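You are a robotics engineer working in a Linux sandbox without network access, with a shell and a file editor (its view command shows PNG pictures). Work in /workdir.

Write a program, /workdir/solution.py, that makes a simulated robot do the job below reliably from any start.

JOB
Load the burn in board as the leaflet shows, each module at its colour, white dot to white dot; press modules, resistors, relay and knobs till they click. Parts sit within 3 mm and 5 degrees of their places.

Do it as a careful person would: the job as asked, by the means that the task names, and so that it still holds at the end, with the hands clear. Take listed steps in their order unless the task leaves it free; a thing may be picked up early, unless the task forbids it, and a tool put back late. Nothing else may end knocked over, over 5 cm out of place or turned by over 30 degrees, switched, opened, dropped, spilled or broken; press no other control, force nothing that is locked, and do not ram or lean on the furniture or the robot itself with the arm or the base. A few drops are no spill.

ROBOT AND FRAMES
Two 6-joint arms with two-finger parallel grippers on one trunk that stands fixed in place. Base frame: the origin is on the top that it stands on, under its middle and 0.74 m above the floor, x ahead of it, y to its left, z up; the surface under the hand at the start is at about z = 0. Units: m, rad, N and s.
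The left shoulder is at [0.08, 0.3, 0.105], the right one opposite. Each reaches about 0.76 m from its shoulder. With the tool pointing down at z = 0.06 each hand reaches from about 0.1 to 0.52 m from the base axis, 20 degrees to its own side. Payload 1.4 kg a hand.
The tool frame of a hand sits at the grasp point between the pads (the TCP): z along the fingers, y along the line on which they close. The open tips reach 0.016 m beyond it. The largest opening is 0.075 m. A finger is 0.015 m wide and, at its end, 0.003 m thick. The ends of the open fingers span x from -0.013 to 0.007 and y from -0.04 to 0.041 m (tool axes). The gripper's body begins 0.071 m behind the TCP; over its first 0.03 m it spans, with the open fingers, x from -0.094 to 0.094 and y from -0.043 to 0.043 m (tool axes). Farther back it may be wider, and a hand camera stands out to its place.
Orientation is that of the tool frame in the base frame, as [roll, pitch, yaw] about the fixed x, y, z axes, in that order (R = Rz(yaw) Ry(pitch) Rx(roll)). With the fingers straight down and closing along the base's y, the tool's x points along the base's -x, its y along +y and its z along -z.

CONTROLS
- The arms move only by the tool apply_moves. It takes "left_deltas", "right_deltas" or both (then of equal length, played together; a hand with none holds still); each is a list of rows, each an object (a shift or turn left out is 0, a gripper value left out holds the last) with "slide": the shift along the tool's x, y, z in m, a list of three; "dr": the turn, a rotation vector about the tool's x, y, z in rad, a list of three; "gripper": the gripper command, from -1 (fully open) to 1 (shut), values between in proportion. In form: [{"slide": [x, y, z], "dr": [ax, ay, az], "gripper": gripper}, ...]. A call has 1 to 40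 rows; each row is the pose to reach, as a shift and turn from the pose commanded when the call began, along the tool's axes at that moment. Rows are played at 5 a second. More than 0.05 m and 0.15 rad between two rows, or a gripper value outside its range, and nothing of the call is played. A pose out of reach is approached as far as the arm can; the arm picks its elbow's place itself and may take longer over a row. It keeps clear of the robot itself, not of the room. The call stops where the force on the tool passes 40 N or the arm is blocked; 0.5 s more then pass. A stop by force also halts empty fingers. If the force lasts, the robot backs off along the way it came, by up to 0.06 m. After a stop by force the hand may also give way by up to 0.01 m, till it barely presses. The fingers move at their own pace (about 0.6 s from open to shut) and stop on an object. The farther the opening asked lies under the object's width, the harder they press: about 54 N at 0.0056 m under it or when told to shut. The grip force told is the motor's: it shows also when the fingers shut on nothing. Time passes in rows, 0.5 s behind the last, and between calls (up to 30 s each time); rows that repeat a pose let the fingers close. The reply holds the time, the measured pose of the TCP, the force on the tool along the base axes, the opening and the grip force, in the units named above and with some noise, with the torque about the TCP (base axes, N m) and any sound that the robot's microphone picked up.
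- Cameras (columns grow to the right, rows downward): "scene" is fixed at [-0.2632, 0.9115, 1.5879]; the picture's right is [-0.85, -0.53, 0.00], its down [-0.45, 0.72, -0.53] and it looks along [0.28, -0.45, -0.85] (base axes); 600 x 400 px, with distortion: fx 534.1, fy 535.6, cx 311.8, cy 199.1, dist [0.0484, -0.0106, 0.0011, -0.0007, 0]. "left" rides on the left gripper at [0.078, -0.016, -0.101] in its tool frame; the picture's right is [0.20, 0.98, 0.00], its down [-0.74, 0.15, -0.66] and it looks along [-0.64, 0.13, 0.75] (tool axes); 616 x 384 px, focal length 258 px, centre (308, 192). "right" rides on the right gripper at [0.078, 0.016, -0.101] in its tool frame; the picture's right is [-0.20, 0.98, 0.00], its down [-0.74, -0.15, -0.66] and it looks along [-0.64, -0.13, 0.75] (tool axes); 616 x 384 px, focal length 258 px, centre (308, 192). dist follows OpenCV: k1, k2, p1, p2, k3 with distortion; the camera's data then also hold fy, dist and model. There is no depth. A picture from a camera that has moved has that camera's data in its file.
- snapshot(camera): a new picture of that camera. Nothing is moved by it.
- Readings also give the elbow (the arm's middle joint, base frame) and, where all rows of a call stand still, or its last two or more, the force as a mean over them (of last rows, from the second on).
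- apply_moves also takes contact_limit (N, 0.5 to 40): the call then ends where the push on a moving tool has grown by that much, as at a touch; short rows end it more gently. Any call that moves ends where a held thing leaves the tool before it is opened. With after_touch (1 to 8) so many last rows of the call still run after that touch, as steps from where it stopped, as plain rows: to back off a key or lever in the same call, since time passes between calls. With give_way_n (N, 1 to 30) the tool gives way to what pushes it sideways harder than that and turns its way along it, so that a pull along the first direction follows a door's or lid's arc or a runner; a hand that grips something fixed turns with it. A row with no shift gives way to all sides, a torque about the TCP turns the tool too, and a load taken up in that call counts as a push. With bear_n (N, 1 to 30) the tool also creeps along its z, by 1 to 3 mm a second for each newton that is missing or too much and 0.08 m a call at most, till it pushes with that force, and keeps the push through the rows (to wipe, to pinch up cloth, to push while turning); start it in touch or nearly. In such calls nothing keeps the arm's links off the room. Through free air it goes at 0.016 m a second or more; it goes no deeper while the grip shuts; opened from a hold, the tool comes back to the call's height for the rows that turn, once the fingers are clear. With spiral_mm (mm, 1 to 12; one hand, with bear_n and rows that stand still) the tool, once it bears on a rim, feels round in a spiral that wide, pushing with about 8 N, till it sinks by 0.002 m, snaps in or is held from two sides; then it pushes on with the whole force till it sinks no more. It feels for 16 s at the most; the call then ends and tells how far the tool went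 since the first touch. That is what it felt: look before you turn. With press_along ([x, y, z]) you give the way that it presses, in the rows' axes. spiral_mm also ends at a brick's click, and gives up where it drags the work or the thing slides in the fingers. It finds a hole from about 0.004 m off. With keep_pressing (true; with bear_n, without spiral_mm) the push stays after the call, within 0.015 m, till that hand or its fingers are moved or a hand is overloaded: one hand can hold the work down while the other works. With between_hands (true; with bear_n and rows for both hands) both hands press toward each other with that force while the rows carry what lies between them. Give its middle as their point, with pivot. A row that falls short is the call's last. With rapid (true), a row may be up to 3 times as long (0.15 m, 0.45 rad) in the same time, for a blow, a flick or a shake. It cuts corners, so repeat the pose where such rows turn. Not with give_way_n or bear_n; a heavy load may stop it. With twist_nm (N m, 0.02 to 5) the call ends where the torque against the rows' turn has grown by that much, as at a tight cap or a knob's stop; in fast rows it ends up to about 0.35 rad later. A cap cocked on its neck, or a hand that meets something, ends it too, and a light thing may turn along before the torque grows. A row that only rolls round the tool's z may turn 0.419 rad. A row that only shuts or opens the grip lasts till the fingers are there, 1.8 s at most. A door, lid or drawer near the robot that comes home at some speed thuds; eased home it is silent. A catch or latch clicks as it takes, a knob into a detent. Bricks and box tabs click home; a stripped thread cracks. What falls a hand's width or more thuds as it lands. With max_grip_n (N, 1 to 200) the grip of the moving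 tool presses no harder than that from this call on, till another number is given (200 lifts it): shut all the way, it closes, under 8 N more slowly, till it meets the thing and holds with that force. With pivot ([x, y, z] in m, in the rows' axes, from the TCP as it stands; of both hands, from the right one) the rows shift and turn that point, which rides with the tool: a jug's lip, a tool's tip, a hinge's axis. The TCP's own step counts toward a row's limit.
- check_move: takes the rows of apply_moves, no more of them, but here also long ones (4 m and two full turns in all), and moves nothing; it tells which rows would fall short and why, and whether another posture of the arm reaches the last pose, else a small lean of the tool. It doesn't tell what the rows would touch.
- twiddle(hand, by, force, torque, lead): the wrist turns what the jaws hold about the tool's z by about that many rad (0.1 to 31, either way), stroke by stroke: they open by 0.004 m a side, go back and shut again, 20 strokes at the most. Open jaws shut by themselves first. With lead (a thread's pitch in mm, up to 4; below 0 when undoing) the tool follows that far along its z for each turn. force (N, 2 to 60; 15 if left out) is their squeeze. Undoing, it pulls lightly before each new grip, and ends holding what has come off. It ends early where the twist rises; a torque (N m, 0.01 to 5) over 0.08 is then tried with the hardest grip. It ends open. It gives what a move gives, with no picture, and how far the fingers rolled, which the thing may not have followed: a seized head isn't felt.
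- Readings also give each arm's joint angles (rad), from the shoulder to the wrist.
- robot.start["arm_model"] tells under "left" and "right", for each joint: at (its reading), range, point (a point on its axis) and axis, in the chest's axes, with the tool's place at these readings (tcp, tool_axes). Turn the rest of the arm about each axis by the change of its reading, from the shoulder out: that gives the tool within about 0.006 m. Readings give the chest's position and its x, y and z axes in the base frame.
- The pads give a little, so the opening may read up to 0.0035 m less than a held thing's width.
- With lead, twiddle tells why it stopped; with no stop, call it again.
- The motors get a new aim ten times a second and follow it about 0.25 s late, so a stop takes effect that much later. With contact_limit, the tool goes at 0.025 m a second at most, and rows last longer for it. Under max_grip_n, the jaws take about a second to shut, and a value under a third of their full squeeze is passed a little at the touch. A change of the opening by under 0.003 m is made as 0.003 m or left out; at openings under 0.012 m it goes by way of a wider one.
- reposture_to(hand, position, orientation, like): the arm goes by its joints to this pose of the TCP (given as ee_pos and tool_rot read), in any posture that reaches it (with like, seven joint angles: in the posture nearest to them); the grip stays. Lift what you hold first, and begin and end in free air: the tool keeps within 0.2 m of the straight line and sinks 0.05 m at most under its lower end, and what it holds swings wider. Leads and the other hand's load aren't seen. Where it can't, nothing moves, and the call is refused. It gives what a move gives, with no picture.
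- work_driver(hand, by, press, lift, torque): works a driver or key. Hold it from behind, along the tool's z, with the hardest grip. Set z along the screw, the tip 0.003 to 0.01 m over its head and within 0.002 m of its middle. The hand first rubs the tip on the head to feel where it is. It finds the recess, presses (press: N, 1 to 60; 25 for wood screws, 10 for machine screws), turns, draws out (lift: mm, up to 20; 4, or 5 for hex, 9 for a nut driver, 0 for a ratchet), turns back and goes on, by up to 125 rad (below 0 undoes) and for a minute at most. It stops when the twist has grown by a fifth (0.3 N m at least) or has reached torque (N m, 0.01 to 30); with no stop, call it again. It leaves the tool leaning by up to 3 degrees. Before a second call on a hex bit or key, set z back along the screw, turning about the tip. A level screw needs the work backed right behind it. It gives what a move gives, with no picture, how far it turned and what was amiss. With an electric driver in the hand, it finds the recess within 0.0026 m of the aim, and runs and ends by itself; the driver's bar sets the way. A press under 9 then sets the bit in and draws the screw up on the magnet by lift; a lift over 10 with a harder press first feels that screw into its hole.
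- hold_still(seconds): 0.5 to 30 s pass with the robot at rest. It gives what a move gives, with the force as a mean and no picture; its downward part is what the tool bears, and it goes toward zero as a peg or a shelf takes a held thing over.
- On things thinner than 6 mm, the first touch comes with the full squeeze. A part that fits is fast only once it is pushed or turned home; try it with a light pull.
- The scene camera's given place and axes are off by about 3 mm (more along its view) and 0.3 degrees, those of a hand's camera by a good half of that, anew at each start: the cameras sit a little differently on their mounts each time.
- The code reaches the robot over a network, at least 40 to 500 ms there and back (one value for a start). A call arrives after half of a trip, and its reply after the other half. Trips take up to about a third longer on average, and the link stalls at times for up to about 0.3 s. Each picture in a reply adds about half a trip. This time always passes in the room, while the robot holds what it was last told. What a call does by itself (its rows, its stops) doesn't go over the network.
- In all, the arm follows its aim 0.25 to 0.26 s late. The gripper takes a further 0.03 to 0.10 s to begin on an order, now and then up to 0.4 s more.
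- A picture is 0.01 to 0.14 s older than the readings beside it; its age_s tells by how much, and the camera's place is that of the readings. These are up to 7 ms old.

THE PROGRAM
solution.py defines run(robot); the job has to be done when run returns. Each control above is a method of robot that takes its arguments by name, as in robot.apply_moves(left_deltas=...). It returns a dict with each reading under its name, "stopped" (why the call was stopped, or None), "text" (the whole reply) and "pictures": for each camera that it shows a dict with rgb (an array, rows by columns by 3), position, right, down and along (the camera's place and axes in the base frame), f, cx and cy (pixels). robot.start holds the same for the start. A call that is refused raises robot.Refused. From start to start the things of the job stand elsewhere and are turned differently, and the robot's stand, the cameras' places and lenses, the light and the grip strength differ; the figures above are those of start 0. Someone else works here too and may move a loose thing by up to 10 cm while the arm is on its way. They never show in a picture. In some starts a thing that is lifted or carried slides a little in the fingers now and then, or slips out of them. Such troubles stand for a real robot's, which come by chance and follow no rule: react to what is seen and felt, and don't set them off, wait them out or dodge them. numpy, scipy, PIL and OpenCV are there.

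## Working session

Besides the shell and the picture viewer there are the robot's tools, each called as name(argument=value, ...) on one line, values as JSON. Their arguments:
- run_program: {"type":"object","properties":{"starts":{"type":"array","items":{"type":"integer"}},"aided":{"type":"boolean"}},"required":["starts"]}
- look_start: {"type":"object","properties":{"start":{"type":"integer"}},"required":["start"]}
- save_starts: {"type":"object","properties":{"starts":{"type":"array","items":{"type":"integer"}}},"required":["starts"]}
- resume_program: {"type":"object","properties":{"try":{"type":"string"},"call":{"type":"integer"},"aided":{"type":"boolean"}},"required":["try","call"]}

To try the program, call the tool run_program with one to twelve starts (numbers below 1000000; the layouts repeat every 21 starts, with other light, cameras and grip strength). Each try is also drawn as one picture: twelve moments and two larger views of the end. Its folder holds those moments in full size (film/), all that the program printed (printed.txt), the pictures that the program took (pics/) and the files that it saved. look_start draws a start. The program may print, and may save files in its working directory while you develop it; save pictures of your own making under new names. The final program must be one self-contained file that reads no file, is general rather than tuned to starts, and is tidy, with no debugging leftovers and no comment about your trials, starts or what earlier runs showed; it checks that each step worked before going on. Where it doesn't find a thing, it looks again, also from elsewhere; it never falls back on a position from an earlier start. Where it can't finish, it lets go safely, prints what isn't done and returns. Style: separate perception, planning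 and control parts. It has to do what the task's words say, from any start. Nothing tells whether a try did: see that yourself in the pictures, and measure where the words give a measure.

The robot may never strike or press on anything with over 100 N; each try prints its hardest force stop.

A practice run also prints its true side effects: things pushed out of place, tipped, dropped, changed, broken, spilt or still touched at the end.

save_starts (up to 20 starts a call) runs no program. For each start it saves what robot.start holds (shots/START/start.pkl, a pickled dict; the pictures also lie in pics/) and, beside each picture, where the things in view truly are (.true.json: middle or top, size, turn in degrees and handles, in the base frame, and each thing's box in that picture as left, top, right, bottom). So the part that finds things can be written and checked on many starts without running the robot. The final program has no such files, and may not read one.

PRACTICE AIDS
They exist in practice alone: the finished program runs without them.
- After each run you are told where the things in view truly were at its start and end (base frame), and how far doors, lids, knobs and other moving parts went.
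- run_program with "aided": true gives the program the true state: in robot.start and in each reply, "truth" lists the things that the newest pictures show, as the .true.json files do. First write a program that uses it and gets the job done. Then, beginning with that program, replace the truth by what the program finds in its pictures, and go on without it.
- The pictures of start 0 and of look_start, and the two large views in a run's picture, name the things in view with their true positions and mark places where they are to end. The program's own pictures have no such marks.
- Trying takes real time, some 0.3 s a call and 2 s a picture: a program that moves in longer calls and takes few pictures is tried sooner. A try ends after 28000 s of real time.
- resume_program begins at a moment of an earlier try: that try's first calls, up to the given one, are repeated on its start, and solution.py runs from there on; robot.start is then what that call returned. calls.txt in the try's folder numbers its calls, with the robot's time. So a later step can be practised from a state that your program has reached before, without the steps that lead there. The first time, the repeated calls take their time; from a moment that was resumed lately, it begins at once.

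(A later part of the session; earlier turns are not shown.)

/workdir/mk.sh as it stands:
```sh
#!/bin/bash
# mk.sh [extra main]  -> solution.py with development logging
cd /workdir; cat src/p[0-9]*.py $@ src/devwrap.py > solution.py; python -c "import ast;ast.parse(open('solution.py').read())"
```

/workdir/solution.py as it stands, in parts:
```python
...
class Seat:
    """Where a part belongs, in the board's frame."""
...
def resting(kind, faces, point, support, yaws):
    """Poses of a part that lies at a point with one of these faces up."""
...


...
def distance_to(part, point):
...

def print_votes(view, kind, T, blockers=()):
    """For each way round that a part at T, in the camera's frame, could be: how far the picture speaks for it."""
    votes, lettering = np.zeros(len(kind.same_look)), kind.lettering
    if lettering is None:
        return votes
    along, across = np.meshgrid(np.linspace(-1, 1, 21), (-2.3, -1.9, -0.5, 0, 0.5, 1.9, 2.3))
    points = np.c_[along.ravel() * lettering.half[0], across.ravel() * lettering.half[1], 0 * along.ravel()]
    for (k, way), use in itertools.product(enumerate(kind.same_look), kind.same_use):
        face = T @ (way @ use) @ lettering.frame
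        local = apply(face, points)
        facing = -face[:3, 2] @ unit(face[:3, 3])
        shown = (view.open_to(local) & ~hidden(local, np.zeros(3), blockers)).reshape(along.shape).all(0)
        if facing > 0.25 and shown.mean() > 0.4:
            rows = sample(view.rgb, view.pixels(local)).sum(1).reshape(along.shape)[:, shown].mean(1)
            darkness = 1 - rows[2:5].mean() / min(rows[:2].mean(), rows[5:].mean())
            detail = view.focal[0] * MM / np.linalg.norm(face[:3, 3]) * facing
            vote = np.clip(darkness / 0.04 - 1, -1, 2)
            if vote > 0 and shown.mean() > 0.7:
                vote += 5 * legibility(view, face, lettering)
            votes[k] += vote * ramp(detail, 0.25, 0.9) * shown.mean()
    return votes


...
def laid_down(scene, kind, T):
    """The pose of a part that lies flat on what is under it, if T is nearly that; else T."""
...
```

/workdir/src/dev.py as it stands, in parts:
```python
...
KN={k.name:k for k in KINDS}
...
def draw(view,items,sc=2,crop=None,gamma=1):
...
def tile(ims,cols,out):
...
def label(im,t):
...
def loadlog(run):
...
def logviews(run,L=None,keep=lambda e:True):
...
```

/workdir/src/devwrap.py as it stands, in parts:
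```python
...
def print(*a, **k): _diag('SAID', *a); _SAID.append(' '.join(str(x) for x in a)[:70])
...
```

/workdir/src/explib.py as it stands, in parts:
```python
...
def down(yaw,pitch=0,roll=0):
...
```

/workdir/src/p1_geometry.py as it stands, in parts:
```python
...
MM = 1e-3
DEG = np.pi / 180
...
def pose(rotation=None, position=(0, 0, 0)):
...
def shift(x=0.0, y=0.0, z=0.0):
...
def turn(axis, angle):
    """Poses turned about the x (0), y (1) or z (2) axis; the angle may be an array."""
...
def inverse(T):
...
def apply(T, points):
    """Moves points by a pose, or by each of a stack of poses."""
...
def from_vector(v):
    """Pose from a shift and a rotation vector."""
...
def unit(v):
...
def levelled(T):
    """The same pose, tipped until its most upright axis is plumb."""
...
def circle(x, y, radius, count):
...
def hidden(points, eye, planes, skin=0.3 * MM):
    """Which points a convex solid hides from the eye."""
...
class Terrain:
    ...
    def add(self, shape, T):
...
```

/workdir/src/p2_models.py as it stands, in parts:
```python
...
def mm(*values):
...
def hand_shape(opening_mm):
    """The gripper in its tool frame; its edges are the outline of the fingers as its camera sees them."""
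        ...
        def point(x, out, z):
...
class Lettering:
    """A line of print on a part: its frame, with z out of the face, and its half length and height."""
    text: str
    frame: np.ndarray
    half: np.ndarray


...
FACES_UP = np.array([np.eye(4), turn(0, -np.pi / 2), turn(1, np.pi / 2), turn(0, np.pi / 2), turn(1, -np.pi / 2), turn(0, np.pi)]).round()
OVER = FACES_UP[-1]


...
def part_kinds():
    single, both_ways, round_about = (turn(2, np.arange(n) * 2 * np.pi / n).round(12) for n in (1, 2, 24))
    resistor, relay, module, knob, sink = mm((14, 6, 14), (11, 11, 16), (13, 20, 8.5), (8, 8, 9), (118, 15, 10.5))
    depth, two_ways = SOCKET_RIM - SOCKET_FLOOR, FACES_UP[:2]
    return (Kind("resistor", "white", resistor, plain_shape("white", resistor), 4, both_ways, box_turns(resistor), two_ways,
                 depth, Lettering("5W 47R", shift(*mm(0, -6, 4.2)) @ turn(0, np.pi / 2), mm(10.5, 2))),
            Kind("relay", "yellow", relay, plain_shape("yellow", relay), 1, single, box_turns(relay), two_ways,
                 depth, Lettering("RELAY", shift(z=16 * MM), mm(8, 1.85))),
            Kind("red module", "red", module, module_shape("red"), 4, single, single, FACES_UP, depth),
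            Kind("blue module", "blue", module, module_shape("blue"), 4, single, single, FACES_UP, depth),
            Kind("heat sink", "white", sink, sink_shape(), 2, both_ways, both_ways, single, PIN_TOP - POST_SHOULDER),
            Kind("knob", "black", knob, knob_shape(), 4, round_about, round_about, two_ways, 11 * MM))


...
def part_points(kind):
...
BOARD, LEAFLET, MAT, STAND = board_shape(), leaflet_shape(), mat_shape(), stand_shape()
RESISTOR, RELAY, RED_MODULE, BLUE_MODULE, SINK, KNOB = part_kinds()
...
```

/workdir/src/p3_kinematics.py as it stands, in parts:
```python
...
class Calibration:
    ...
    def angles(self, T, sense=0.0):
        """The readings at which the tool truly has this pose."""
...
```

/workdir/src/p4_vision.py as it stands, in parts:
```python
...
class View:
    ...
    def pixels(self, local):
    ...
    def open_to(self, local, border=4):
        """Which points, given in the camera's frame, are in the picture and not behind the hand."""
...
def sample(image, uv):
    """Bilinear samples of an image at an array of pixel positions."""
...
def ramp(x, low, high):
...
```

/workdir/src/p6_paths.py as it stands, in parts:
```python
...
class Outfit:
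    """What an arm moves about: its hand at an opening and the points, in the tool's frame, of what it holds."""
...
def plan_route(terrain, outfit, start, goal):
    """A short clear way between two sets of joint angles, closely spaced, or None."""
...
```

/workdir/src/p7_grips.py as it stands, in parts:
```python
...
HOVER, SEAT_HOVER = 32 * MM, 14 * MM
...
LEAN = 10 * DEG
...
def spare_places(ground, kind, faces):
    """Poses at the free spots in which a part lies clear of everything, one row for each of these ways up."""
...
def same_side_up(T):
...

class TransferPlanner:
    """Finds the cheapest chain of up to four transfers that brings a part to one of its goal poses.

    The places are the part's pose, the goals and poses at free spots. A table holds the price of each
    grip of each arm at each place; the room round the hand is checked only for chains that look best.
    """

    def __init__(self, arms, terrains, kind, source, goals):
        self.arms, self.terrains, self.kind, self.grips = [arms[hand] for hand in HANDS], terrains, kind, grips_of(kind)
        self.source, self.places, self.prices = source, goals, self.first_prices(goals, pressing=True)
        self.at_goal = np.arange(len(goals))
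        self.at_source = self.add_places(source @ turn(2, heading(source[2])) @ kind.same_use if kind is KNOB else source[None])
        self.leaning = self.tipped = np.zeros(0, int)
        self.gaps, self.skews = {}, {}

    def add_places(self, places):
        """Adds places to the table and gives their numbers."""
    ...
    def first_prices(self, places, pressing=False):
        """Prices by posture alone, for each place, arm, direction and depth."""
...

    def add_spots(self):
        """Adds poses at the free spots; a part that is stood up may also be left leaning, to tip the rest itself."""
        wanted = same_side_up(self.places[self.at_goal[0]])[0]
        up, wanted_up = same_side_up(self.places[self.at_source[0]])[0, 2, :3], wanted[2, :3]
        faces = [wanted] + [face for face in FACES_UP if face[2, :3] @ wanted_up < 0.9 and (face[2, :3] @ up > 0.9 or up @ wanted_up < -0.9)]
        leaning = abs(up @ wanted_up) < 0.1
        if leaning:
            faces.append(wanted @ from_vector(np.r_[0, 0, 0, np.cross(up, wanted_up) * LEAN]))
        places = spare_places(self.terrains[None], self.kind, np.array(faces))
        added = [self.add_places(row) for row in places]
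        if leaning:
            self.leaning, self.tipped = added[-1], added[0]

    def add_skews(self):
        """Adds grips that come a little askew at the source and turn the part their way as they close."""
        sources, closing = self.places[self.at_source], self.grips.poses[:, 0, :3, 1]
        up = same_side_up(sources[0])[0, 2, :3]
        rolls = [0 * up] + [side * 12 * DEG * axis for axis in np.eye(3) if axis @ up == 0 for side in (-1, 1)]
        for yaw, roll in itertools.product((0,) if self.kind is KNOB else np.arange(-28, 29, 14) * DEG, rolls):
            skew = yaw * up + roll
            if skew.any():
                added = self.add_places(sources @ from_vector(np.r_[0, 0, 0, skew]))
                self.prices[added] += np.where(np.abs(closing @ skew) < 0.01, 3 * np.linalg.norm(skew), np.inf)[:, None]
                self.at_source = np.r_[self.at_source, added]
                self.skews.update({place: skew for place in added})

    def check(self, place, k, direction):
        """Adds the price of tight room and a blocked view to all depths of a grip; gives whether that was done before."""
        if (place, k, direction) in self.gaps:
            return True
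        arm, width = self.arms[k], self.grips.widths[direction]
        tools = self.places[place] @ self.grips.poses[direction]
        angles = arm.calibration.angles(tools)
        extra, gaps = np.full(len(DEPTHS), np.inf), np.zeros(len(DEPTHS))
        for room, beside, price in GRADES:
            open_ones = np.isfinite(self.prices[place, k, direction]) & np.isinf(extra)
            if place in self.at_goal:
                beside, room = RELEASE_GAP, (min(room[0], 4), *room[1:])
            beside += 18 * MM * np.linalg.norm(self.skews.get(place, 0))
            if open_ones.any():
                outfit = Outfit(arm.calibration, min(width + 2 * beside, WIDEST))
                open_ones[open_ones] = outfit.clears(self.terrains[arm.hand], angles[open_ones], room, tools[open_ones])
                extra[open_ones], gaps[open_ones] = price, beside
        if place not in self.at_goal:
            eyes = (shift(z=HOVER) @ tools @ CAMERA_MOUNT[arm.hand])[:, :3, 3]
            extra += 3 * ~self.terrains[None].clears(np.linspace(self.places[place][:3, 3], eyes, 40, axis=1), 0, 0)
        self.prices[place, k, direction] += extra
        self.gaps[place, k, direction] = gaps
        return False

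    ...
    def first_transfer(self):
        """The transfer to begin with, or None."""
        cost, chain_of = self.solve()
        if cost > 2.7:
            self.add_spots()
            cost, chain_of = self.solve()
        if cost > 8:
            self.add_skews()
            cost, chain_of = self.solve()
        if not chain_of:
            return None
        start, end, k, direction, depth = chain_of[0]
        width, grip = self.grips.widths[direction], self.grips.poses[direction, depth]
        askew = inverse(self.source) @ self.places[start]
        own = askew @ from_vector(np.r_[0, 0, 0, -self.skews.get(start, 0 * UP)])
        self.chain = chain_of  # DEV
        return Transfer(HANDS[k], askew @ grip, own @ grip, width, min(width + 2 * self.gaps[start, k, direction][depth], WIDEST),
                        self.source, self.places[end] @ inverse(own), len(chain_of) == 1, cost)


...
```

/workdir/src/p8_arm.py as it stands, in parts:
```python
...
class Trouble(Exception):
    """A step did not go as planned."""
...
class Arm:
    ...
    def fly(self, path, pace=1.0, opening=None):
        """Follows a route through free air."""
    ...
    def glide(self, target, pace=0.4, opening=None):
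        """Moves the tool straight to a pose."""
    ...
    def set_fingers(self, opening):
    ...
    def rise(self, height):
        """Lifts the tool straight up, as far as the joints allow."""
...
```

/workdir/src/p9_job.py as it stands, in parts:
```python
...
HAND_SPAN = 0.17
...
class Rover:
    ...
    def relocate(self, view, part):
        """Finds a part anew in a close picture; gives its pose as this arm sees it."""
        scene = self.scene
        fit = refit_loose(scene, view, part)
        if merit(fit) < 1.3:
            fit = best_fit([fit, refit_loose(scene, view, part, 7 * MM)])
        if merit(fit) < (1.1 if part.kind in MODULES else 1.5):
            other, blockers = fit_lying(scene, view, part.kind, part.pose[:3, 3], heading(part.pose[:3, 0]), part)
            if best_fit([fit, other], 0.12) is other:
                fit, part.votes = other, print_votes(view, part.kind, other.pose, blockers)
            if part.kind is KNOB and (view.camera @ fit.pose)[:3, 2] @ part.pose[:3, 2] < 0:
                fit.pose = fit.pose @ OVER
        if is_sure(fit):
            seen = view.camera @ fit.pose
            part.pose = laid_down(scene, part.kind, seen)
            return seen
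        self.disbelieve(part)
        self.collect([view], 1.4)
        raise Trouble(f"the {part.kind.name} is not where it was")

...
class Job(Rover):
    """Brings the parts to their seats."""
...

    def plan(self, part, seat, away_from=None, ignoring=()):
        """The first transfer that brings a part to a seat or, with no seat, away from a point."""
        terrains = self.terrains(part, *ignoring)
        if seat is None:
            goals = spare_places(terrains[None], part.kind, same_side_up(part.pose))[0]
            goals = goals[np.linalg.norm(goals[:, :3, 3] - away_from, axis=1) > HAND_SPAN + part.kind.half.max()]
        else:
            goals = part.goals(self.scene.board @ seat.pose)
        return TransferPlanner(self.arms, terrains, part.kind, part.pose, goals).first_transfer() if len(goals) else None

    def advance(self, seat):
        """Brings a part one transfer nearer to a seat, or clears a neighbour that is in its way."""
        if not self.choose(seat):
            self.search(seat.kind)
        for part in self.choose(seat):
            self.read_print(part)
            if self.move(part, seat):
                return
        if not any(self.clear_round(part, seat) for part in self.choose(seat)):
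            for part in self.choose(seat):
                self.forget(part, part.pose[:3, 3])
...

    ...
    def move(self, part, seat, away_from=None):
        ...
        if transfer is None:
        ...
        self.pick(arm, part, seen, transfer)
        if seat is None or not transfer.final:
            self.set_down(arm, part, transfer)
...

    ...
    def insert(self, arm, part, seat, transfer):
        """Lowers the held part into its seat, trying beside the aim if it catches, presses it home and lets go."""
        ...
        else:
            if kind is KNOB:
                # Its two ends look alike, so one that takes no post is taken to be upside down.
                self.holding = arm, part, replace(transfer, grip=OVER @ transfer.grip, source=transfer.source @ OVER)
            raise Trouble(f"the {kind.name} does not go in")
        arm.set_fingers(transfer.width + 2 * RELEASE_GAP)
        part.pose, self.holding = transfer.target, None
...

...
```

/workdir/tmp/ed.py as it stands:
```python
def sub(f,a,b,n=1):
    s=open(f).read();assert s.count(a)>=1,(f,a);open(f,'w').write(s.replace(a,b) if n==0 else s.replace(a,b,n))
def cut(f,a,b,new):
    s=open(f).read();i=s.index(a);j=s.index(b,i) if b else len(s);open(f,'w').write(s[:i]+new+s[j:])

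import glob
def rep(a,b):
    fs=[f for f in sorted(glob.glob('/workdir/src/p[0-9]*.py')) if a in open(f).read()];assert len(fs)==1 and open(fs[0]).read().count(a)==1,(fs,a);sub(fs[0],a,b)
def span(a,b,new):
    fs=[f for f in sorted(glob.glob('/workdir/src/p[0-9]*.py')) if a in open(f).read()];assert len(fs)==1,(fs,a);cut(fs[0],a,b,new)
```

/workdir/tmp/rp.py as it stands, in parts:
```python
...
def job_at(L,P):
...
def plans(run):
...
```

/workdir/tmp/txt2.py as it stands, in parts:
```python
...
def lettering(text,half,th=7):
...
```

```bash
cd /workdir && cat > tmp/kv.py <<'E'
"kv.py run:n,n  crops round knob fits"
import sys;sys.path.insert(0,'/workdir/src')
from dev import *
ims=[]
for a in sys.argv[1:]:
    run,ns=a.split(':');ns=[int(x) for x in ns.split(',')];L=loadlog(run)
    F=[[e for e in L['log'] if e['kind']=='fit' and e['what']=='knob' and e['n']<=n][-1] for n in ns]
    L,arms,vs=logviews(run,L,lambda e:e['n'] in [f['n'] for f in F]);V={v.n:v for v in vs}
    for f in F:
        v=V[f['n']];u=v.pixels(f['pose'][None,:3,3])[0]
        ims.append(label(draw(v,[],3,(u[0],u[1],33,33),2.2),'%s %d %s'%(run[-2:],v.n,f['f'][-5:])))
tile(ims,6,'/workdir/tmp/a.png')
E
python tmp/kv.py 019_start51:141,162,167,174,179,186,190,348,357,362,482,496 019_start53:384,390,541,555,573,696 019_start52:458,475,480,620,957,979 019_start54:177,194,482,487,503,517
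```

```text
(no output)
```

View /workdir/tmp/a.png

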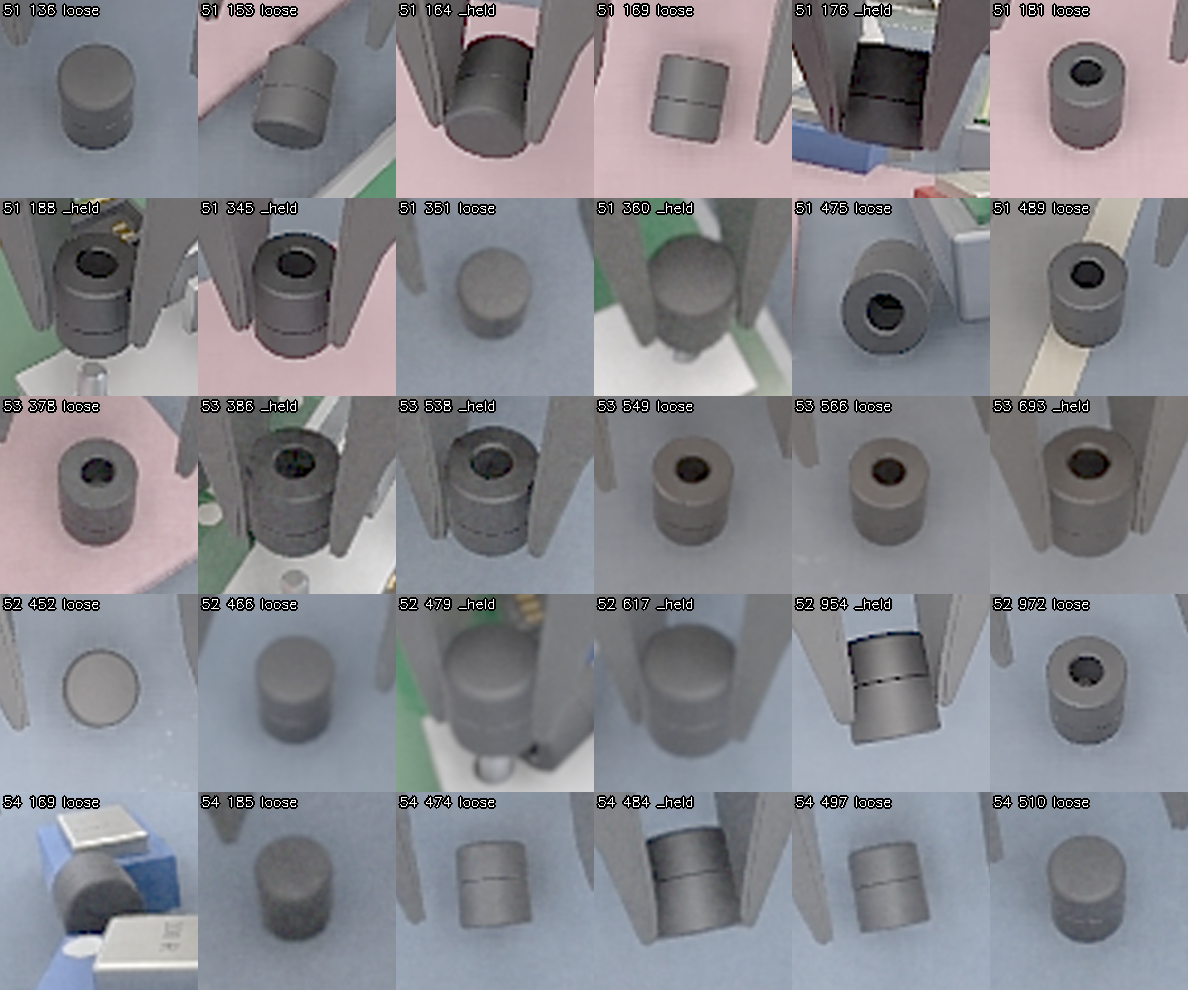

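```bash
cd /workdir && cat > tmp/pl2.py <<'E'
"plans for each kind and face up, follows the chain"
import sys;sys.path.insert(0,'/workdir/src');sys.path.insert(0,'/workdir/tmp')
from rp import *
import resource
PL=plans('018_start50')
for kn in sys.argv[1:]:
    P=[e for e in PL if e['seat'] and e['seat'].startswith(kn)][0]
    for f in range(6):
        out=[]
        for xy,yaw in (((.2,-.12),.3),((.42,-.2),2.)):
            j=job_at(None,P);part=j.scene.parts[P['part']];kind=part.kind;part.votes=np.zeros(len(kind.same_look));part.votes[0]=5
            j.scene.parts=[p for p in j.scene.parts if p is part or p.seated or distance_to(p,np.array([*xy,0]))>.06]
            part.pose=resting(kind,FACES_UP[[f]],np.array([*xy,0]),0,np.array([yaw]))[0];seat=Seat(P['seat'],kind,P['seatpose']);t0=time.time();s=''
            for step in range(5):
                t=j.plan(part,seat)
                if t is None: s+=' NONE';break
                tl=lambda T:'%.0f'%(np.arccos(np.clip(-T[2,2],-1,1))/DEG)
                s+=' %s%s>%s(%.1f)'%(t.hand[0],tl(t.source@t.grip),tl(t.target@t.grip),t.cost)
                if t.final: break
                part.pose=laid_down(j.scene,kind,levelled(t.target))
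            out.append(s+' %.0fs'%(time.time()-t0))
        print(kn,f,' |'.join(out),flush=True)
print(resource.getrusage(0).ru_maxrss/1e3)
E
nproc; for k in knob resistor relay "red module"; do python tmp/pl2.py "$k" > "tmp/o_$k.txt" 2>&1 & done; wait; cat tmp/o_*.txt; grep -n "def levelled" -A12 src/p1_geometry.py
```

```text
2
knob 0  l0>0(1.5) 0s | r5>5(1.8) 1s
knob 1  r35>45(3.4) l0>0(1.5) 2s | r45>35(3.5) l0>0(1.5) 3s
knob 2  r5>5(4.9) r35>45(3.3) l0>0(1.5) 4s | r0>0(4.9) r35>45(3.3) l0>0(1.5) 4s
knob 3  r45>35(3.5) l0>0(1.5) 4s | r10>10(5.0) r35>45(3.3) l0>0(1.5) 5s
knob 4  r45>35(3.5) l0>0(1.5) 4s | r40>40(3.9) l0>0(1.5) 4s
knob 5  NONE 1s | NONE 1s
224.024
red module 0  l5>5(2.0) 1s | r5>5(2.0) 0s
red module 1  l50>30(3.8) l5>5(1.9) 5s | r50>30(3.9) r5>5(2.0) 4s
red module 2  r0>0(5.3) r35>45(3.8) l5>5(1.9) 12s | r0>0(5.3) r35>45(3.8) l5>5(1.9) 5s
red module 3  r45>35(3.9) l5>5(2.0) 6s | r0>0(5.2) l45>35(3.8) l5>5(1.9) 3s
red module 4  r45>35(3.9) r5>5(2.0) 6s | r45>35(4.3) r5>5(2.0) 3s
red module 5  NONE 0s | NONE 0s
231.448
relay 0  r0>0(1.4) 1s | r5>5(1.3) 0s
relay 1  r30>50(3.1) r5>5(1.3) 4s | r45>35(3.1) r5>5(1.3) 5s
relay 2  l40>40(4.4) r5>5(1.5) 9s | l40>40(4.3) r5>5(1.5) 8s
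relay 3  r45>35(3.1) r5>5(1.3) 3s | r0>0(4.5) r40>40(3.1) r5>5(1.3) 5s
relay 4  r45>35(3.1) r5>5(1.3) 2s | r40>40(3.3) r5>5(1.3) 2s
relay 5  l50>40(5.5) r45>35(3.1) r5>5(1.3) 42s | r50>40(6.2) r45>35(3.1) r5>5(1.3) 18s
553.48
resistor 0  l15>15(1.7) 1s | r15>15(1.9) 1s
resistor 1  r35>45(3.6) l10>10(1.6) 4s | r40>40(3.6) l15>15(1.7) 4s
resistor 2  l40>40(3.8) l10>10(1.6) 4s | r40>40(3.5) l10>10(1.7) 5s
resistor 3  r40>40(3.7) l15>15(1.7) 4s | r0>0(5.2) l40>40(3.6) l10>10(1.6) 12s
resistor 4  r45>35(3.4) l10>10(1.7) 4s | r40>40(3.7) l10>10(1.7) 3s
resistor 5  r40>50(5.8) l30>50(3.4) l10>10(1.6) 18s | r0>0(6.9) r40>50(5.4) l30>50(3.4) l10>10(1.6) 47s
463.92
106:def levelled(T):
107-    """The same pose, tipped until its most upright axis is plumb."""
108-    k = np.argmax(np.abs(T[2, :3]))
109-    axis = T[:3, k] * np.sign(T[2, k])
110-    tip = unit(np.cross(axis, UP)) * np.arccos(np.clip(axis[2], -1, 1))
111-    return pose(Rotation.from_rotvec(tip).as_matrix() @ T[:3, :3], T[:3, 3])
112-
113-
114-class Shape:
115-    """A thing's convex solids, which hide and block, and its edges, which show in pictures.
116-
117-    An edge sample holds a point, a tangent, the normals of the two faces that meet there, the way
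118-    out of the marked area, the sign of the step in brightness that way (0 if unknown), and whether
```

```bash
cd /workdir && PYTHONPATH=tmp python - <<'E'
from ed import *
rep('''            if kind is KNOB:
                # Its two ends look alike, so one that takes no post is taken to be upside down.
                self.holding = arm, part, replace(transfer, grip=OVER @ transfer.grip, source=transfer.source @ OVER)
''','')
rep('''            if part.kind is KNOB and (view.camera @ fit.pose)[:3, 2] @ part.pose[:3, 2] < 0:
                fit.pose = fit.pose @ OVER
''','')
rep('''OVER = FACES_UP[-1]
''','')
rep('''4, round_about, round_about, two_ways, 11 * MM))''','''4, round_about, np.concatenate([round_about, round_about @ FACES_UP[-1]]),
                 two_ways, 11 * MM, Lettering("", FACES_UP[-1] @ shift(z=knob[2]), mm(3.5, 3.5))))''')
rep('''    """A line of print on a part: its frame,''','''    """A line of print on a part, or a knob's hole: its frame,''')
rep('''def print_votes(view, kind, T, blockers=()):
''','''def hole_votes(view, T, blockers):
    """How far the picture speaks for a knob at T, in the camera's frame, having its hole at one end or the other."""
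    votes = []
    for way in KNOB.same_look[::len(KNOB.same_use)]:
        face = T @ way @ KNOB.lettering.frame
        local = apply(face, np.array([np.c_[circle(0, 0, radius, 16), np.zeros(16)] for radius in mm(1.5, 5.7)]))
        shown = np.array([view.open_to(ring) & ~hidden(ring, np.zeros(3), blockers) for ring in local])
        facing, vote = -face[:3, 2] @ unit(face[:3, 3]), 0.0
        if facing > 0.35 and shown[0].all() and shown[1].mean() > 0.4:
            middle, rim = (np.median(sample(view.rgb, view.pixels(ring[seen])).sum(1)) + 1 for ring, seen in zip(local, shown))
            detail = view.focal[0] * MM / np.linalg.norm(face[:3, 3]) * facing
            vote = np.clip((0.8 - middle / rim) / 0.08, -2, 3) * ramp(detail, 0.25, 0.9)
        votes.append(vote)
    return np.repeat(votes, len(KNOB.same_use))


def print_votes(view, kind, T, blockers=()):
''')
rep('''    if lettering is None:
        return votes
''','''    if kind is KNOB:
        return hole_votes(view, T, blockers)
    if lettering is None:
        return votes
''')
span('''    def plan(self, part, seat''','''    def advance(''','''    def plan(self, part, seat, away_from=None, ignoring=()):
        """The first transfer that brings a part to a seat or, with no seat, away from a point.

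        A part that lies upside down goes onto its side first.
        """
        terrains, kind, to_seat = self.terrains(part, *ignoring), part.kind, False
        if seat is None:
            goals = spare_places(terrains[None], kind, same_side_up(part.pose))[0]
            goals = goals[np.linalg.norm(goals[:, :3, 3] - away_from, axis=1) > HAND_SPAN + kind.half.max()]
        else:
            goals = part.goals(self.scene.board @ seat.pose)
            to_seat = goals[0, 2, :3] @ same_side_up(part.pose)[0, 2, :3] > -0.9
            if not to_seat:
                goals = spare_places(terrains[None], kind, tipped_over(kind, part.pose)).reshape(-1, 4, 4)
        return TransferPlanner(self.arms, terrains, kind, part.pose, goals, to_seat).first_transfer() if len(goals) else None

''')
rep('''        if seat is None or not transfer.final:''','''        if not transfer.final:''')
rep('''class TransferPlanner:
''','''def leaning(face, up):
    """A way up that leans a little toward another, so that a part left like this tips the rest itself."""
    return face @ from_vector(np.r_[0, 0, 0, np.cross(up, face[2, :3]) * LEAN])


def tipped_over(kind, T):
    """The ways up in which a part at T is nearly turned onto one of its broadest sides."""
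    up = same_side_up(T)[0, 2, :3]
    sides = FACES_UP[FACES_UP[:, 2, :3] @ up == 0]
    heights = np.abs(sides[:, 2, :3]) @ kind.half
    return np.array([leaning(side, up) for side in sides[heights == heights.min()]])


class TransferPlanner:
''')
rep('''kind, source, goals):
        self.arms,''','''kind, source, goals, to_seat):
        self.arms,''')
rep('''self.first_prices(goals, pressing=True)
        self.at_goal = np.arange(len(goals))
''','''self.first_prices(goals, pressing=to_seat)
        self.at_goal, self.at_seat = np.arange(len(goals)), np.arange(len(goals) * to_seat)
''')
span('''    def add_spots(self):''','''    def add_skews''','''    def add_spots(self):
        """Adds poses at the free spots: as the part lies, as it is wanted and, if it has to be stood up, leaning."""
        face, wanted = (same_side_up(self.places[places[0]])[0] for places in (self.at_source, self.at_goal))
        tipping = len(self.at_seat) and face[2, :3] @ wanted[2, :3] == 0
        faces = [face, wanted, leaning(wanted, face[2, :3])] if tipping else [face]
        added = [self.add_places(row) for row in spare_places(self.terrains[None], self.kind, np.array(faces))]
        if tipping:
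            self.tipped, self.leaning = added[1:]

''')
rep('''            if place in self.at_goal:
                beside''','''            if place in self.at_seat:
                beside''')
rep('''        if place not in self.at_goal:
            eyes''','''        if place not in self.at_seat:
            eyes''')
rep('''len(chain_of) == 1, cost)''','''end in self.at_seat, cost)''')
E
for k in knob resistor relay "red module"; do python tmp/pl2.py "$k" > "tmp/o_$k.txt" 2>&1 & done; wait; cat tmp/o_*.txt; sed -n 1,75p src/p4_vision.py
```

```text
knob 0  l0>0(1.5) 1s | r5>5(1.8) 1s
knob 1  r35>45(3.4) l0>0(1.5) 2s | r45>35(3.5) l0>0(1.5) 4s
knob 2  r5>5(4.9) r35>45(3.3) l0>0(1.5) 5s | r0>0(4.9) r35>45(3.3) l0>0(1.5) 5s
knob 3  r45>35(3.5) l0>0(1.5) 4s | r10>10(5.0) r35>45(3.3) l0>0(1.5) 6s
knob 4  r45>35(3.5) l0>0(1.5) 4s | r40>40(3.9) l0>0(1.5) 4s
knob 5  r35>45(1.9) r0>0(4.8) r35>45(3.3) l0>0(1.5) 7s | r35>45(1.9) r0>0(4.8) r35>45(3.3) l0>0(1.5) 6s
195.82
red module 0  l5>5(2.0) 1s | r5>5(2.0) 0s
red module 1  l50>30(3.8) l5>5(1.9) 6s | r50>30(3.9) r5>5(2.0) 5s
red module 2  r0>0(5.3) r35>45(3.8) l5>5(1.9) 13s | r0>0(5.3) r35>45(3.8) l5>5(1.9) 6s
red module 3  r45>35(3.9) l5>5(2.0) 7s | r0>0(5.2) l45>35(3.8) l5>5(1.9) 6s
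red module 4  r45>35(3.9) r5>5(2.0) 10s | r45>35(4.3) r5>5(2.0) 4s
red module 5  r45>35(1.8) r0>0(5.3) r35>45(3.8) l5>5(1.9) 8s | r40>40(2.1) r35>45(4.8) l5>5(1.9) 2s
203.08
relay 0  r0>0(1.4) 1s | r5>5(1.3) 1s
relay 1  r30>50(3.1) r5>5(1.3) 5s | r45>35(3.1) r5>5(1.3) 5s
relay 2  l40>40(4.4) r5>5(1.5) 10s | l40>40(4.3) r5>5(1.5) 9s
relay 3  r45>35(3.1) r5>5(1.3) 4s | r0>0(4.5) r40>40(3.1) r5>5(1.3) 7s
relay 4  r45>35(3.1) r5>5(1.3) 4s | r40>40(3.3) r5>5(1.3) 4s
relay 5  l45>35(1.8) l30>50(3.2) r5>5(1.3) 7s | r45>35(1.8) r35>45(3.1) r5>5(1.3) 8s
256.88
resistor 0  l15>15(1.7) 1s | r15>15(1.9) 1s
resistor 1  r35>45(3.6) l10>10(1.6) 4s | r40>40(3.6) l15>15(1.7) 5s
resistor 2  l40>40(3.8) l10>10(1.6) 4s | r40>40(3.5) l10>10(1.7) 5s
resistor 3  r40>40(3.7) l15>15(1.7) 5s | r0>0(5.2) l40>40(3.6) l10>10(1.6) 14s
resistor 4  r45>35(3.4) l10>10(1.7) 7s | r40>40(3.7) l10>10(1.7) 5s
resistor 5  l45>35(1.9) l40>40(3.7) l10>10(1.6) 6s | r45>35(1.9) r0>0(5.2) l40>40(3.6) l10>10(1.6) 11s
239.296

# ======================================================================================
# Perception
# ======================================================================================

class View:
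    """A picture with its camera, its colour maps and the solids of the hand that took it."""

    def __init__(self, picture, gain=1.0, hand=None, hand_pose=None):
        View.rgb.fget.cache_clear()
        View.evidence.cache_clear()
        self.picture, self.gain = picture, np.float32(gain)
        self.focal = np.array([picture["f"], picture.get("fy", picture["f"])])
        self.centre = np.array([picture["cx"], picture["cy"]]) - 0.5
        self.size = np.array(picture["rgb"].shape[1::-1])
        self.camera = camera_pose(picture)
        self.free = np.pad(np.ones(self.size[::-1] - 2, np.uint8), 1)
        self.own_solids = []
        if hand is not None:
            self.own_solids = moved_planes(hand.planes, hand_pose)
            for corners in hand.hulls:
                self.cover(apply(hand_pose, corners))

    @property
    @lru_cache(maxsize=2)
    def rgb(self):
        return cv2.GaussianBlur(self.picture["rgb"] * self.gain, (0, 0), 0.6)

    def pixels(self, local):
        return local[..., :2] / np.maximum(local[..., 2:], 1e-3) * self.focal + self.centre

    def project(self, points):
        return self.pixels(apply(inverse(self.camera), points))

    def open_to(self, local, border=4):
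        """Which points, given in the camera's frame, are in the picture and not behind the hand."""
        uv = self.pixels(local)
        inside = (local[:, 2] > 0.02) & (uv > border).all(1) & (uv < self.size - border).all(1)
        inside[inside] = ~hidden(local[inside], np.zeros(3), self.own_solids, -0.8 * MM)
        return inside

    def sees(self, points, border=4):
        return self.open_to(apply(inverse(self.camera), np.atleast_2d(points)), border)

    @lru_cache(maxsize=24)
    def evidence(self, colour, blur=1.0):
        """A map that is 1 where the colour shows, -1 where it does not and 0 where nothing is known."""
        signed = (2 * COLOUR_MAPS[colour](*cv2.split(self.rgb)) - 1) * self.free
        return cv2.GaussianBlur(signed.astype(np.float32), (0, 0), blur)

    def cover(self, corners):
        """Leaves out of the colour maps what lies behind a solid, given by its corners in the camera's frame."""
        outline = cv2.convexHull(self.pixels(corners).astype(np.float32)).round().astype(np.int32)
        cv2.fillConvexPoly(self.free, outline, 0)
        cv2.polylines(self.free, [outline], True, 0, 3)


def camera_pose(picture):
    u, _, v = np.linalg.svd(np.array([picture["right"], picture["down"], picture["along"]], float).T)
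    return pose(u @ v, picture["position"])


def sample(image, uv):
    """Bilinear samples of an image at an array of pixel positions."""
    flat = uv.reshape(-1, 2).astype(np.float32)
    padded = np.resize(flat, (len(flat) // 1000 + 1, 1000, 2)) if len(flat) else np.zeros((1, 1, 2), np.float32)
    values = cv2.remap(image, padded, None, cv2.INTER_LINEAR, borderMode=cv2.BORDER_REPLICATE)
    return values.reshape(-1, *image.shape[2:])[:len(flat)].reshape(*uv.shape[:-1], *image.shape[2:])


def ramp(x, low, high):
    return np.clip((x - low) / (high - low), 0, 1)


def visible_edges(view, shape, T, blockers=None):
```

```bash
cd /workdir && cat > tmp/hv.py <<'E'
import sys;sys.path.insert(0,'/workdir/src')
from dev import *
for run in sys.argv[1:]:
    L=loadlog(run);F=[e for e in L['log'] if e['kind']=='fit' and e['what']=='knob' and e['quality']>.5 and e['f']!='fit_seated']
    F=list({(f['n'],f['f']):f for f in F}.values())
    keep=[];last=-99
    for f in F:
        if f['f']=='refit_loose' or f['n']-last>40: keep.append(f)
        if f['f']=='fit_held' and f['n']-last>40: last=f['n']
    L,arms,vs=logviews(run,L,lambda e:e['n'] in {f['n'] for f in keep});V={v.n:v for v in vs};s=''
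    for f in keep:
        v=V[f['n']];T=f['pose'];W=f['camera']@T
        if W[2,2]<0: T=T@FACES_UP[-1]
        x=hole_votes(v,T,())[::24];up=abs(W[2,2])>.8
        s+=' %d%s%s:%+.1f'%(f['n'],f['f'][4] if f['f'][0]=='f' else '','' if up else 's',x[0]-x[1])
    print(run,s)
E
python tmp/hv.py $(ls runs | grep '^01[89]') 016_start7 016_start8 016_start9 017_start16 017_start45; awk '$1>=470 && $1<=620' runs/019_start52/diag.txt | cut -c1-150
```

```text
018_start15  632:+1.4 642h:+2.0 657:+2.0 692:+2.0 704h:+2.0 754:+2.0 762h:+2.0
018_start42  667:+1.7 676h:+2.0 690:+2.0 716:+2.0 726h:+2.0 754:+2.0 769h:+2.0
018_start43  709:+1.1 718h:+2.0 743:+2.0 758:+2.0 764h:+2.0 780:+2.0 806:+2.0 816h:+2.0
018_start48  665:+2.0 673h:+2.0 690:+2.0 720:+2.0 729h:+2.0 775:+2.0 783h:+2.0
018_start49  602:+2.0 611h:+2.0 640:+2.0 663:+2.0 670h:+2.0 686:+2.0
018_start50  642:+2.0 644s:+1.3 646:+2.0 657h:+1.4 676:+1.1 678:+2.0 693:+2.0 699h:+2.0 712:+2.0 730:+2.0 743h:+2.0
019_start51  136:+1.6 153s:+0.0 164hs:-1.7 169s:+0.0 181:-3.0 205h:-3.0 253h:-3.0 300h:-3.0 345h:-3.0 351:+2.0 379s:+2.0 397s:+2.0 406:-3.0 424:+2.0 431h:+2.0 456:+1.8 475s:+3.0 489:-3.0 498h:-3.0 544h:-3.0 587h:-3.0 632h:-3.0 642:-3.0 675h:-3.0 722h:-3.0 764h:-3.0 875:-3.0 891:-3.0 901h:-3.0 951h:-3.0 992h:-3.0 1035h:-3.0 1070:-3.0 1080h:-3.0 1124h:-3.0 1172h:-3.0 1219h:-3.0 1271h:-3.0 1296:-3.0 1312h:-3.0 1353h:-3.0 1400h:-3.0 1445h:-3.0 1465:-3.0 1492h:-3.0 1543h:-3.0 1590h:-3.0 1632h:-3.0 1642:-3.0 1674h:-3.0 1715h:-3.0 1762h:-3.0
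019_start52  303:+2.0 321:+2.0 327h:+2.0 341:+2.0 358s:-2.0 369h:+2.0 374:+2.0 396:+2.0 452:+2.0 460h:+2.0 466:+2.0 505h:+2.0 546h:+2.0 589h:+2.0 627:+1.9 636h:+2.0 679h:+2.0 726h:+2.0 773h:+2.0 821:+2.0 945s:+0.0 954hs:+0.0 959s:-3.0 970:-3.0 972:-3.0 1001h:-3.0 1043h:-3.0 1092h:-3.0 1140h:-3.0 1182h:-3.0 1206:-3.0 1224:-3.0 1233h:-3.0 1283h:-3.0 1298:-3.0 1300:-3.0 1302:-3.0 1321:-3.0 1330h:-3.0 1374h:-3.0 1415h:-3.0 1464h:-3.0 1499:-3.0 1507h:-3.0 1551h:-3.0 1592h:-3.0 1634h:-3.0 1715:-3.0 1725h:-3.0 1770h:-3.0 1812h:-3.0 1865h:-3.0 1910h:-3.0 1926:-3.0 1954h:-3.0 1997h:-3.0 2042h:-3.0 2083h:-3.0
019_start53  163:+2.0 182s:+0.0 196:+2.0 206h:+2.0 222:+2.0 291:+2.0 300h:+2.0 350s:+3.0 358h:-3.0 363:-3.0 378:-3.0 399h:-3.0 449h:-3.0 497h:-3.0 538h:-3.0 549:-3.0 566:-3.0 579h:-3.0 620h:-3.0 667h:-3.0 706:-3.0 715h:-3.0 762h:-3.0 806h:-3.0 856h:-3.0 933:-3.0 944h:-3.0 988h:-3.0 1039h:-3.0 1085h:-3.0 1096:-3.0 1131h:-3.0 1174h:-3.0 1221h:-3.0 1245:-3.0 1264h:-3.0 1313h:-3.0 1364h:-3.0
019_start54  113:+2.0 179h:+2.0 185:+1.5 218:+2.0 418:+2.0 424h:+2.0 437:+2.0 474s:+0.0 484hs:+0.0 489s:+0.0 493s:+0.0 497s:+0.0 510:+2.0 572s:+0.0 579h:+0.0 584:+2.0 599:+1.9 622h:+2.0
016_start7  579:+1.2 581:+2.0 587h:+2.0 621:+2.0 628h:+2.0 644:+2.0 672:+2.0 680h:+2.0
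016_start8  719:+2.0 727h:+2.0 751:+2.0 766:+2.0 775h:+2.0 792:+2.0 812:+2.0 820h:+2.0
016_start9  666:+1.6 672h:+2.0 697:+1.6 713:+2.0 721h:+2.0 738:+2.0 768:+2.0 770:+2.0 781h:+2.0
017_start16  673:+2.0 682h:+2.0 699:+2.0 730:+2.0 738h:+2.0 760:+1.8
017_start45  762:+2.0 771h:+2.0 790:+2.0 814h:+2.0 827:+2.0 854:+2.0 864h:+2.0
475  pick knob left at 0.158 -0.130 0.010 tilt 0>0 w16 cost 1.3 final 1 l0.70+0.7
479   lined up held moved 2.2mm 0.8deg, board off 1.2mm h0.59+0.9 B0.64/474 h0.60+0.9 B0.62/446
485   lined up held moved 0.0mm 0.1deg, board off 1.6mm h0.56+0.9 B0.62/443
499   lined up held moved 0.0mm 0.0deg, board off 1.1mm h0.49+0.9 B0.62/444 h0.53+0.9 B0.63/488 h0.59+0.9 B0.62/446
506   lined up held moved 0.1mm 0.2deg, board off 1.4mm h0.58+1.0 B0.61/435
518   lined up held moved 0.1mm 0.2deg, board off 1.4mm h0.61+0.9 B0.63/455
530   lined up held moved 0.0mm 0.0deg, board off 1.4mm h0.62+0.9 B0.63/446
547   lined up held moved 0.1mm 0.1deg, board off 1.7mm h0.47+1.0 B0.60/427 h0.60+0.9 B0.61/458 h0.58+0.9 B0.62/443
554   lined up held moved 0.1mm 0.2deg, board off 1.5mm h0.63+0.9 B0.63/444
568   lined up held moved 0.1mm 0.2deg, board off 1.8mm h0.50+1.0 B0.61/435 h0.59+0.9 B0.62/453 h0.60+0.9 B0.61/434
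575   lined up held moved 0.1mm 0.2deg, board off 1.7mm h0.63+0.9 B0.63/444
583   lined up held moved 0.0mm 0.1deg, board off 1.5mm h0.61+0.9 B0.63/449
592   lined up held moved 0.1mm 0.2deg, board off 1.5mm h0.63+1.0 B0.64/463
601   lined up held moved 0.1mm 0.0deg, board off 1.6mm h0.55+0.9 B0.62/437
610   lined up held moved 0.1mm 0.0deg, board off 1.4mm h0.60+0.9 B0.62/441
615 SAID knob 3: the knob does not go in
620   down at 0.230 0.020 h0.72+0.8
620   no plan knob [ 0.341 -0.009  0.04 ]
620   no plan knob [0.234 0.022 0.009]
620   no plan knob [ 0.341 -0.009  0.04 ]
620   no plan knob [0.234 0.022 0.009]
620 SAID knob 3: no knob is found within reach
```

```bash
cd /workdir && cat > tmp/q19.py <<'E'
import sys;sys.path.insert(0,'/workdir/src')
from dev import *
run,lo,hi=sys.argv[1].split(':');L=loadlog(run);S={e['n']:e for e in L['log'] if e['kind']=='send'}
for e in L['log']:
    if e['kind']=='call' and int(lo)<=e['n']<=int(hi):
        r=e['reply'];s=S.get(e['n'])
        if s:
            if s['by']=='ease_to': print(e['n'],(apply(s['tool'],mm(0,0,14))/MM).round(1),np.round(s['force']),end=' | ')
        else: print('\n',e['n'],[(t['name'][:6],t['centre'],t['tilt']) for t in r.get('truth') or [] if ('knob' in t['name'] or 'sink' in t['name']) and t['centre'][2]>.03][-3:],end=' ')
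E
python tmp/q19.py 019_start52:476:560; cat > tmp/fv2.py <<'E'
"fv2.py run:n  draws held+board fits"
import sys;sys.path.insert(0,'/workdir/src')
from dev import *
ims=[]
for a in sys.argv[1:]:
  run,ns=a.split(':');L=loadlog(run)
  for n in map(int,ns.split(',')):
    F=[e for e in L['log'] if e['kind']=='fit' and e['n']==n];L,arms,(v,)=logviews(run,L,lambda e:e['n']==n)
    h=[f for f in F if f['f']=='fit_held'][0];b=[f for f in F if f['f']=='fit_loaded_board'][0];u=v.pixels(h['pose'][None,:3,3])[0]
    hand=hand_shape(round(v.opening/MM))
    for items in ([],[(KN[h['what']].shape,h['pose']),(BOARD,b['pose'],(0,0,255))]): ims.append(label(draw(v,items,5,(u[0],u[1]-15,60,55),1.8),str(n)))
tile(ims,2,'/workdir/tmp/a.png')
E
python tmp/fv2.py 019_start52:479
```

```text
 477 [('heat s', [0.294, 0.071, 0.051], 0), ('push k', [0.291, 0.178, 0.079], 1), ('push k', [0.297, 0.165, 0.054], 90)] 
 479 [('heat s', [0.294, 0.071, 0.051], 0), ('push k', [0.294, 0.178, 0.071], 0), ('push k', [0.297, 0.165, 0.054], 90)] 482 [306.5 176.   62.1] [ 2.  0. 19.] | 483 [306.3 175.8  62.3] [ 3. -0. 15.] | 
 485 [('heat s', [0.294, 0.071, 0.051], 0), ('push k', [0.293, 0.179, 0.071], 0), ('push k', [0.297, 0.165, 0.054], 90)] 488 [305.9 176.   61.9] [ 4.  0. 18.] | 489 [305.8 176.   62.1] [ 2.  1. 15.] | 
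 491 [('heat s', [0.294, 0.071, 0.051], 0), ('push k', [0.293, 0.179, 0.071], 0), ('push k', [0.296, 0.165, 0.054], 90)] 
 493 [('heat s', [0.294, 0.071, 0.051], 0), ('push k', [0.292, 0.18, 0.082], 0), ('push k', [0.296, 0.165, 0.054], 90)] 
 499 [('heat s', [0.294, 0.071, 0.051], 0), ('push k', [0.293, 0.178, 0.07], 1), ('push k', [0.297, 0.164, 0.054], 90)] 502 [306.9 173.5  61.9] [ 2.  2. 18.] | 503 [306.8 173.6  61.9] [ 2.  0. 15.] | 
 505 [('heat s', [0.294, 0.071, 0.051], 0), ('push k', [0.292, 0.179, 0.071], 0), ('push k', [0.297, 0.163, 0.054], 88)] 509 [306.1 174.3  62.1] [ 2. -0. 19.] | 510 [306.  174.2  62.2] [ 2.  1. 15.] | 
 512 [('heat s', [0.294, 0.071, 0.051], 0), ('push k', [0.293, 0.178, 0.07], 1), ('push k', [0.297, 0.163, 0.054], 89)] 521 [306.1 175.2  61.8] [ 2. -0. 18.] | 522 [306.2 175.3  62. ] [ 1.  1. 14.] | 
 524 [('heat s', [0.294, 0.071, 0.051], 0), ('push k', [0.293, 0.179, 0.071], 0), ('push k', [0.296, 0.162, 0.054], 90)] 533 [308.  175.2  61.8] [ 4. -0. 18.] | 534 [308.2 175.4  61.9] [ 2. -0. 15.] | 
 536 [('heat s', [0.294, 0.071, 0.051], 0), ('push k', [0.291, 0.179, 0.071], 1), ('push k', [0.294, 0.162, 0.055], 81)] 
 538 [('heat s', [0.294, 0.071, 0.051], 0), ('push k', [0.29, 0.18, 0.082], 0), ('push k', [0.297, 0.163, 0.054], 90)] 
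 546 [('heat s', [0.294, 0.071, 0.051], 0), ('push k', [0.293, 0.179, 0.071], 0), ('push k', [0.298, 0.163, 0.054], 90)] 550 [303.2 175.4  61.7] [ 1. -1. 19.] | 551 [303.3 175.6  61.8] [ 2. -1. 14.] | 
 553 [('heat s', [0.294, 0.071, 0.051], 0), ('push k', [0.295, 0.179, 0.071], 1), ('push k', [0.298, 0.163, 0.054], 90)] 557 [304.4 173.9  61.9] [-0.  0. 19.] | 558 [304.3 174.   62.1] [ 3. -0. 15.] | 
 560 [('heat s', [0.294, 0.071, 0.051], 0), ('push k', [0.291, 0.179, 0.07], 0), ('push k', [0.296, 0.163, 0.054], 88)] 
```

View /workdir/tmp/a.png

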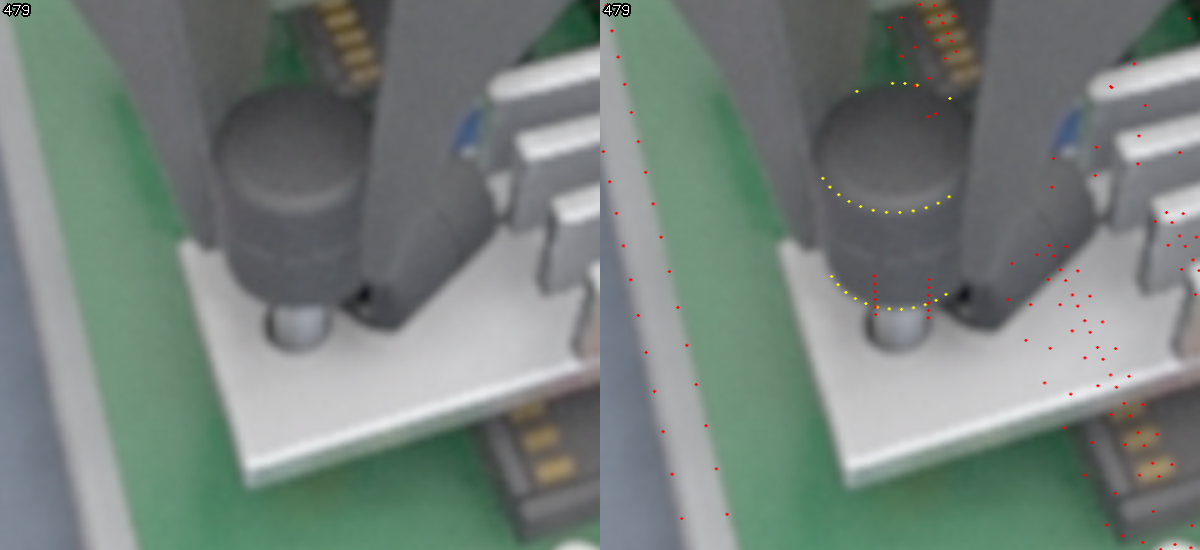

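```bash
cd /workdir && cat > src/exp9.py <<'E'


# ---- experiment: parts let go on their way ----
_RNG = np.random.default_rng(int(abs(hash(np.random.rand())) % 1000))
_DONE = set()
_insert0 = Job.insert
def _insert1(self, arm, part, seat, transfer):
    if seat.name not in _DONE and seat.name[-1] in '13' :
        _DONE.add(seat.name)
        with contextlib.suppress(Trouble):
            goal = arm.calibration.angles(shift(z=part.kind.entry + SEAT_HOVER) @ transfer.target @ transfer.grip)
            path = plan_route(self.terrains(part)[arm.hand], Outfit(arm.calibration, arm.opening, apply(inverse(transfer.grip), part_points(part.kind))), arm.angles, goal)
            if path is not None: arm.fly(path[:max(3, int(len(path) * _RNG.uniform(0.1, 0.55)))], 0.8)
            if part.kind is not SINK:
                arm.rise(25 * MM)
                arm.glide(arm.tool @ turn(1, _RNG.choice([-0.5, 0.5])))
        arm.set_fingers(transfer.width + 25 * MM)
        arm.set_fingers(0.0)
        raise Trouble('let go for practice')
    return _insert0(self, arm, part, seat, transfer)
Job.insert = _insert1
E
./mk.sh src/exp9.py; python tmp/undef.py
```

```text
undefined set()
unused []
write-only attributes {'chain'}
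unknown attributes set()
```

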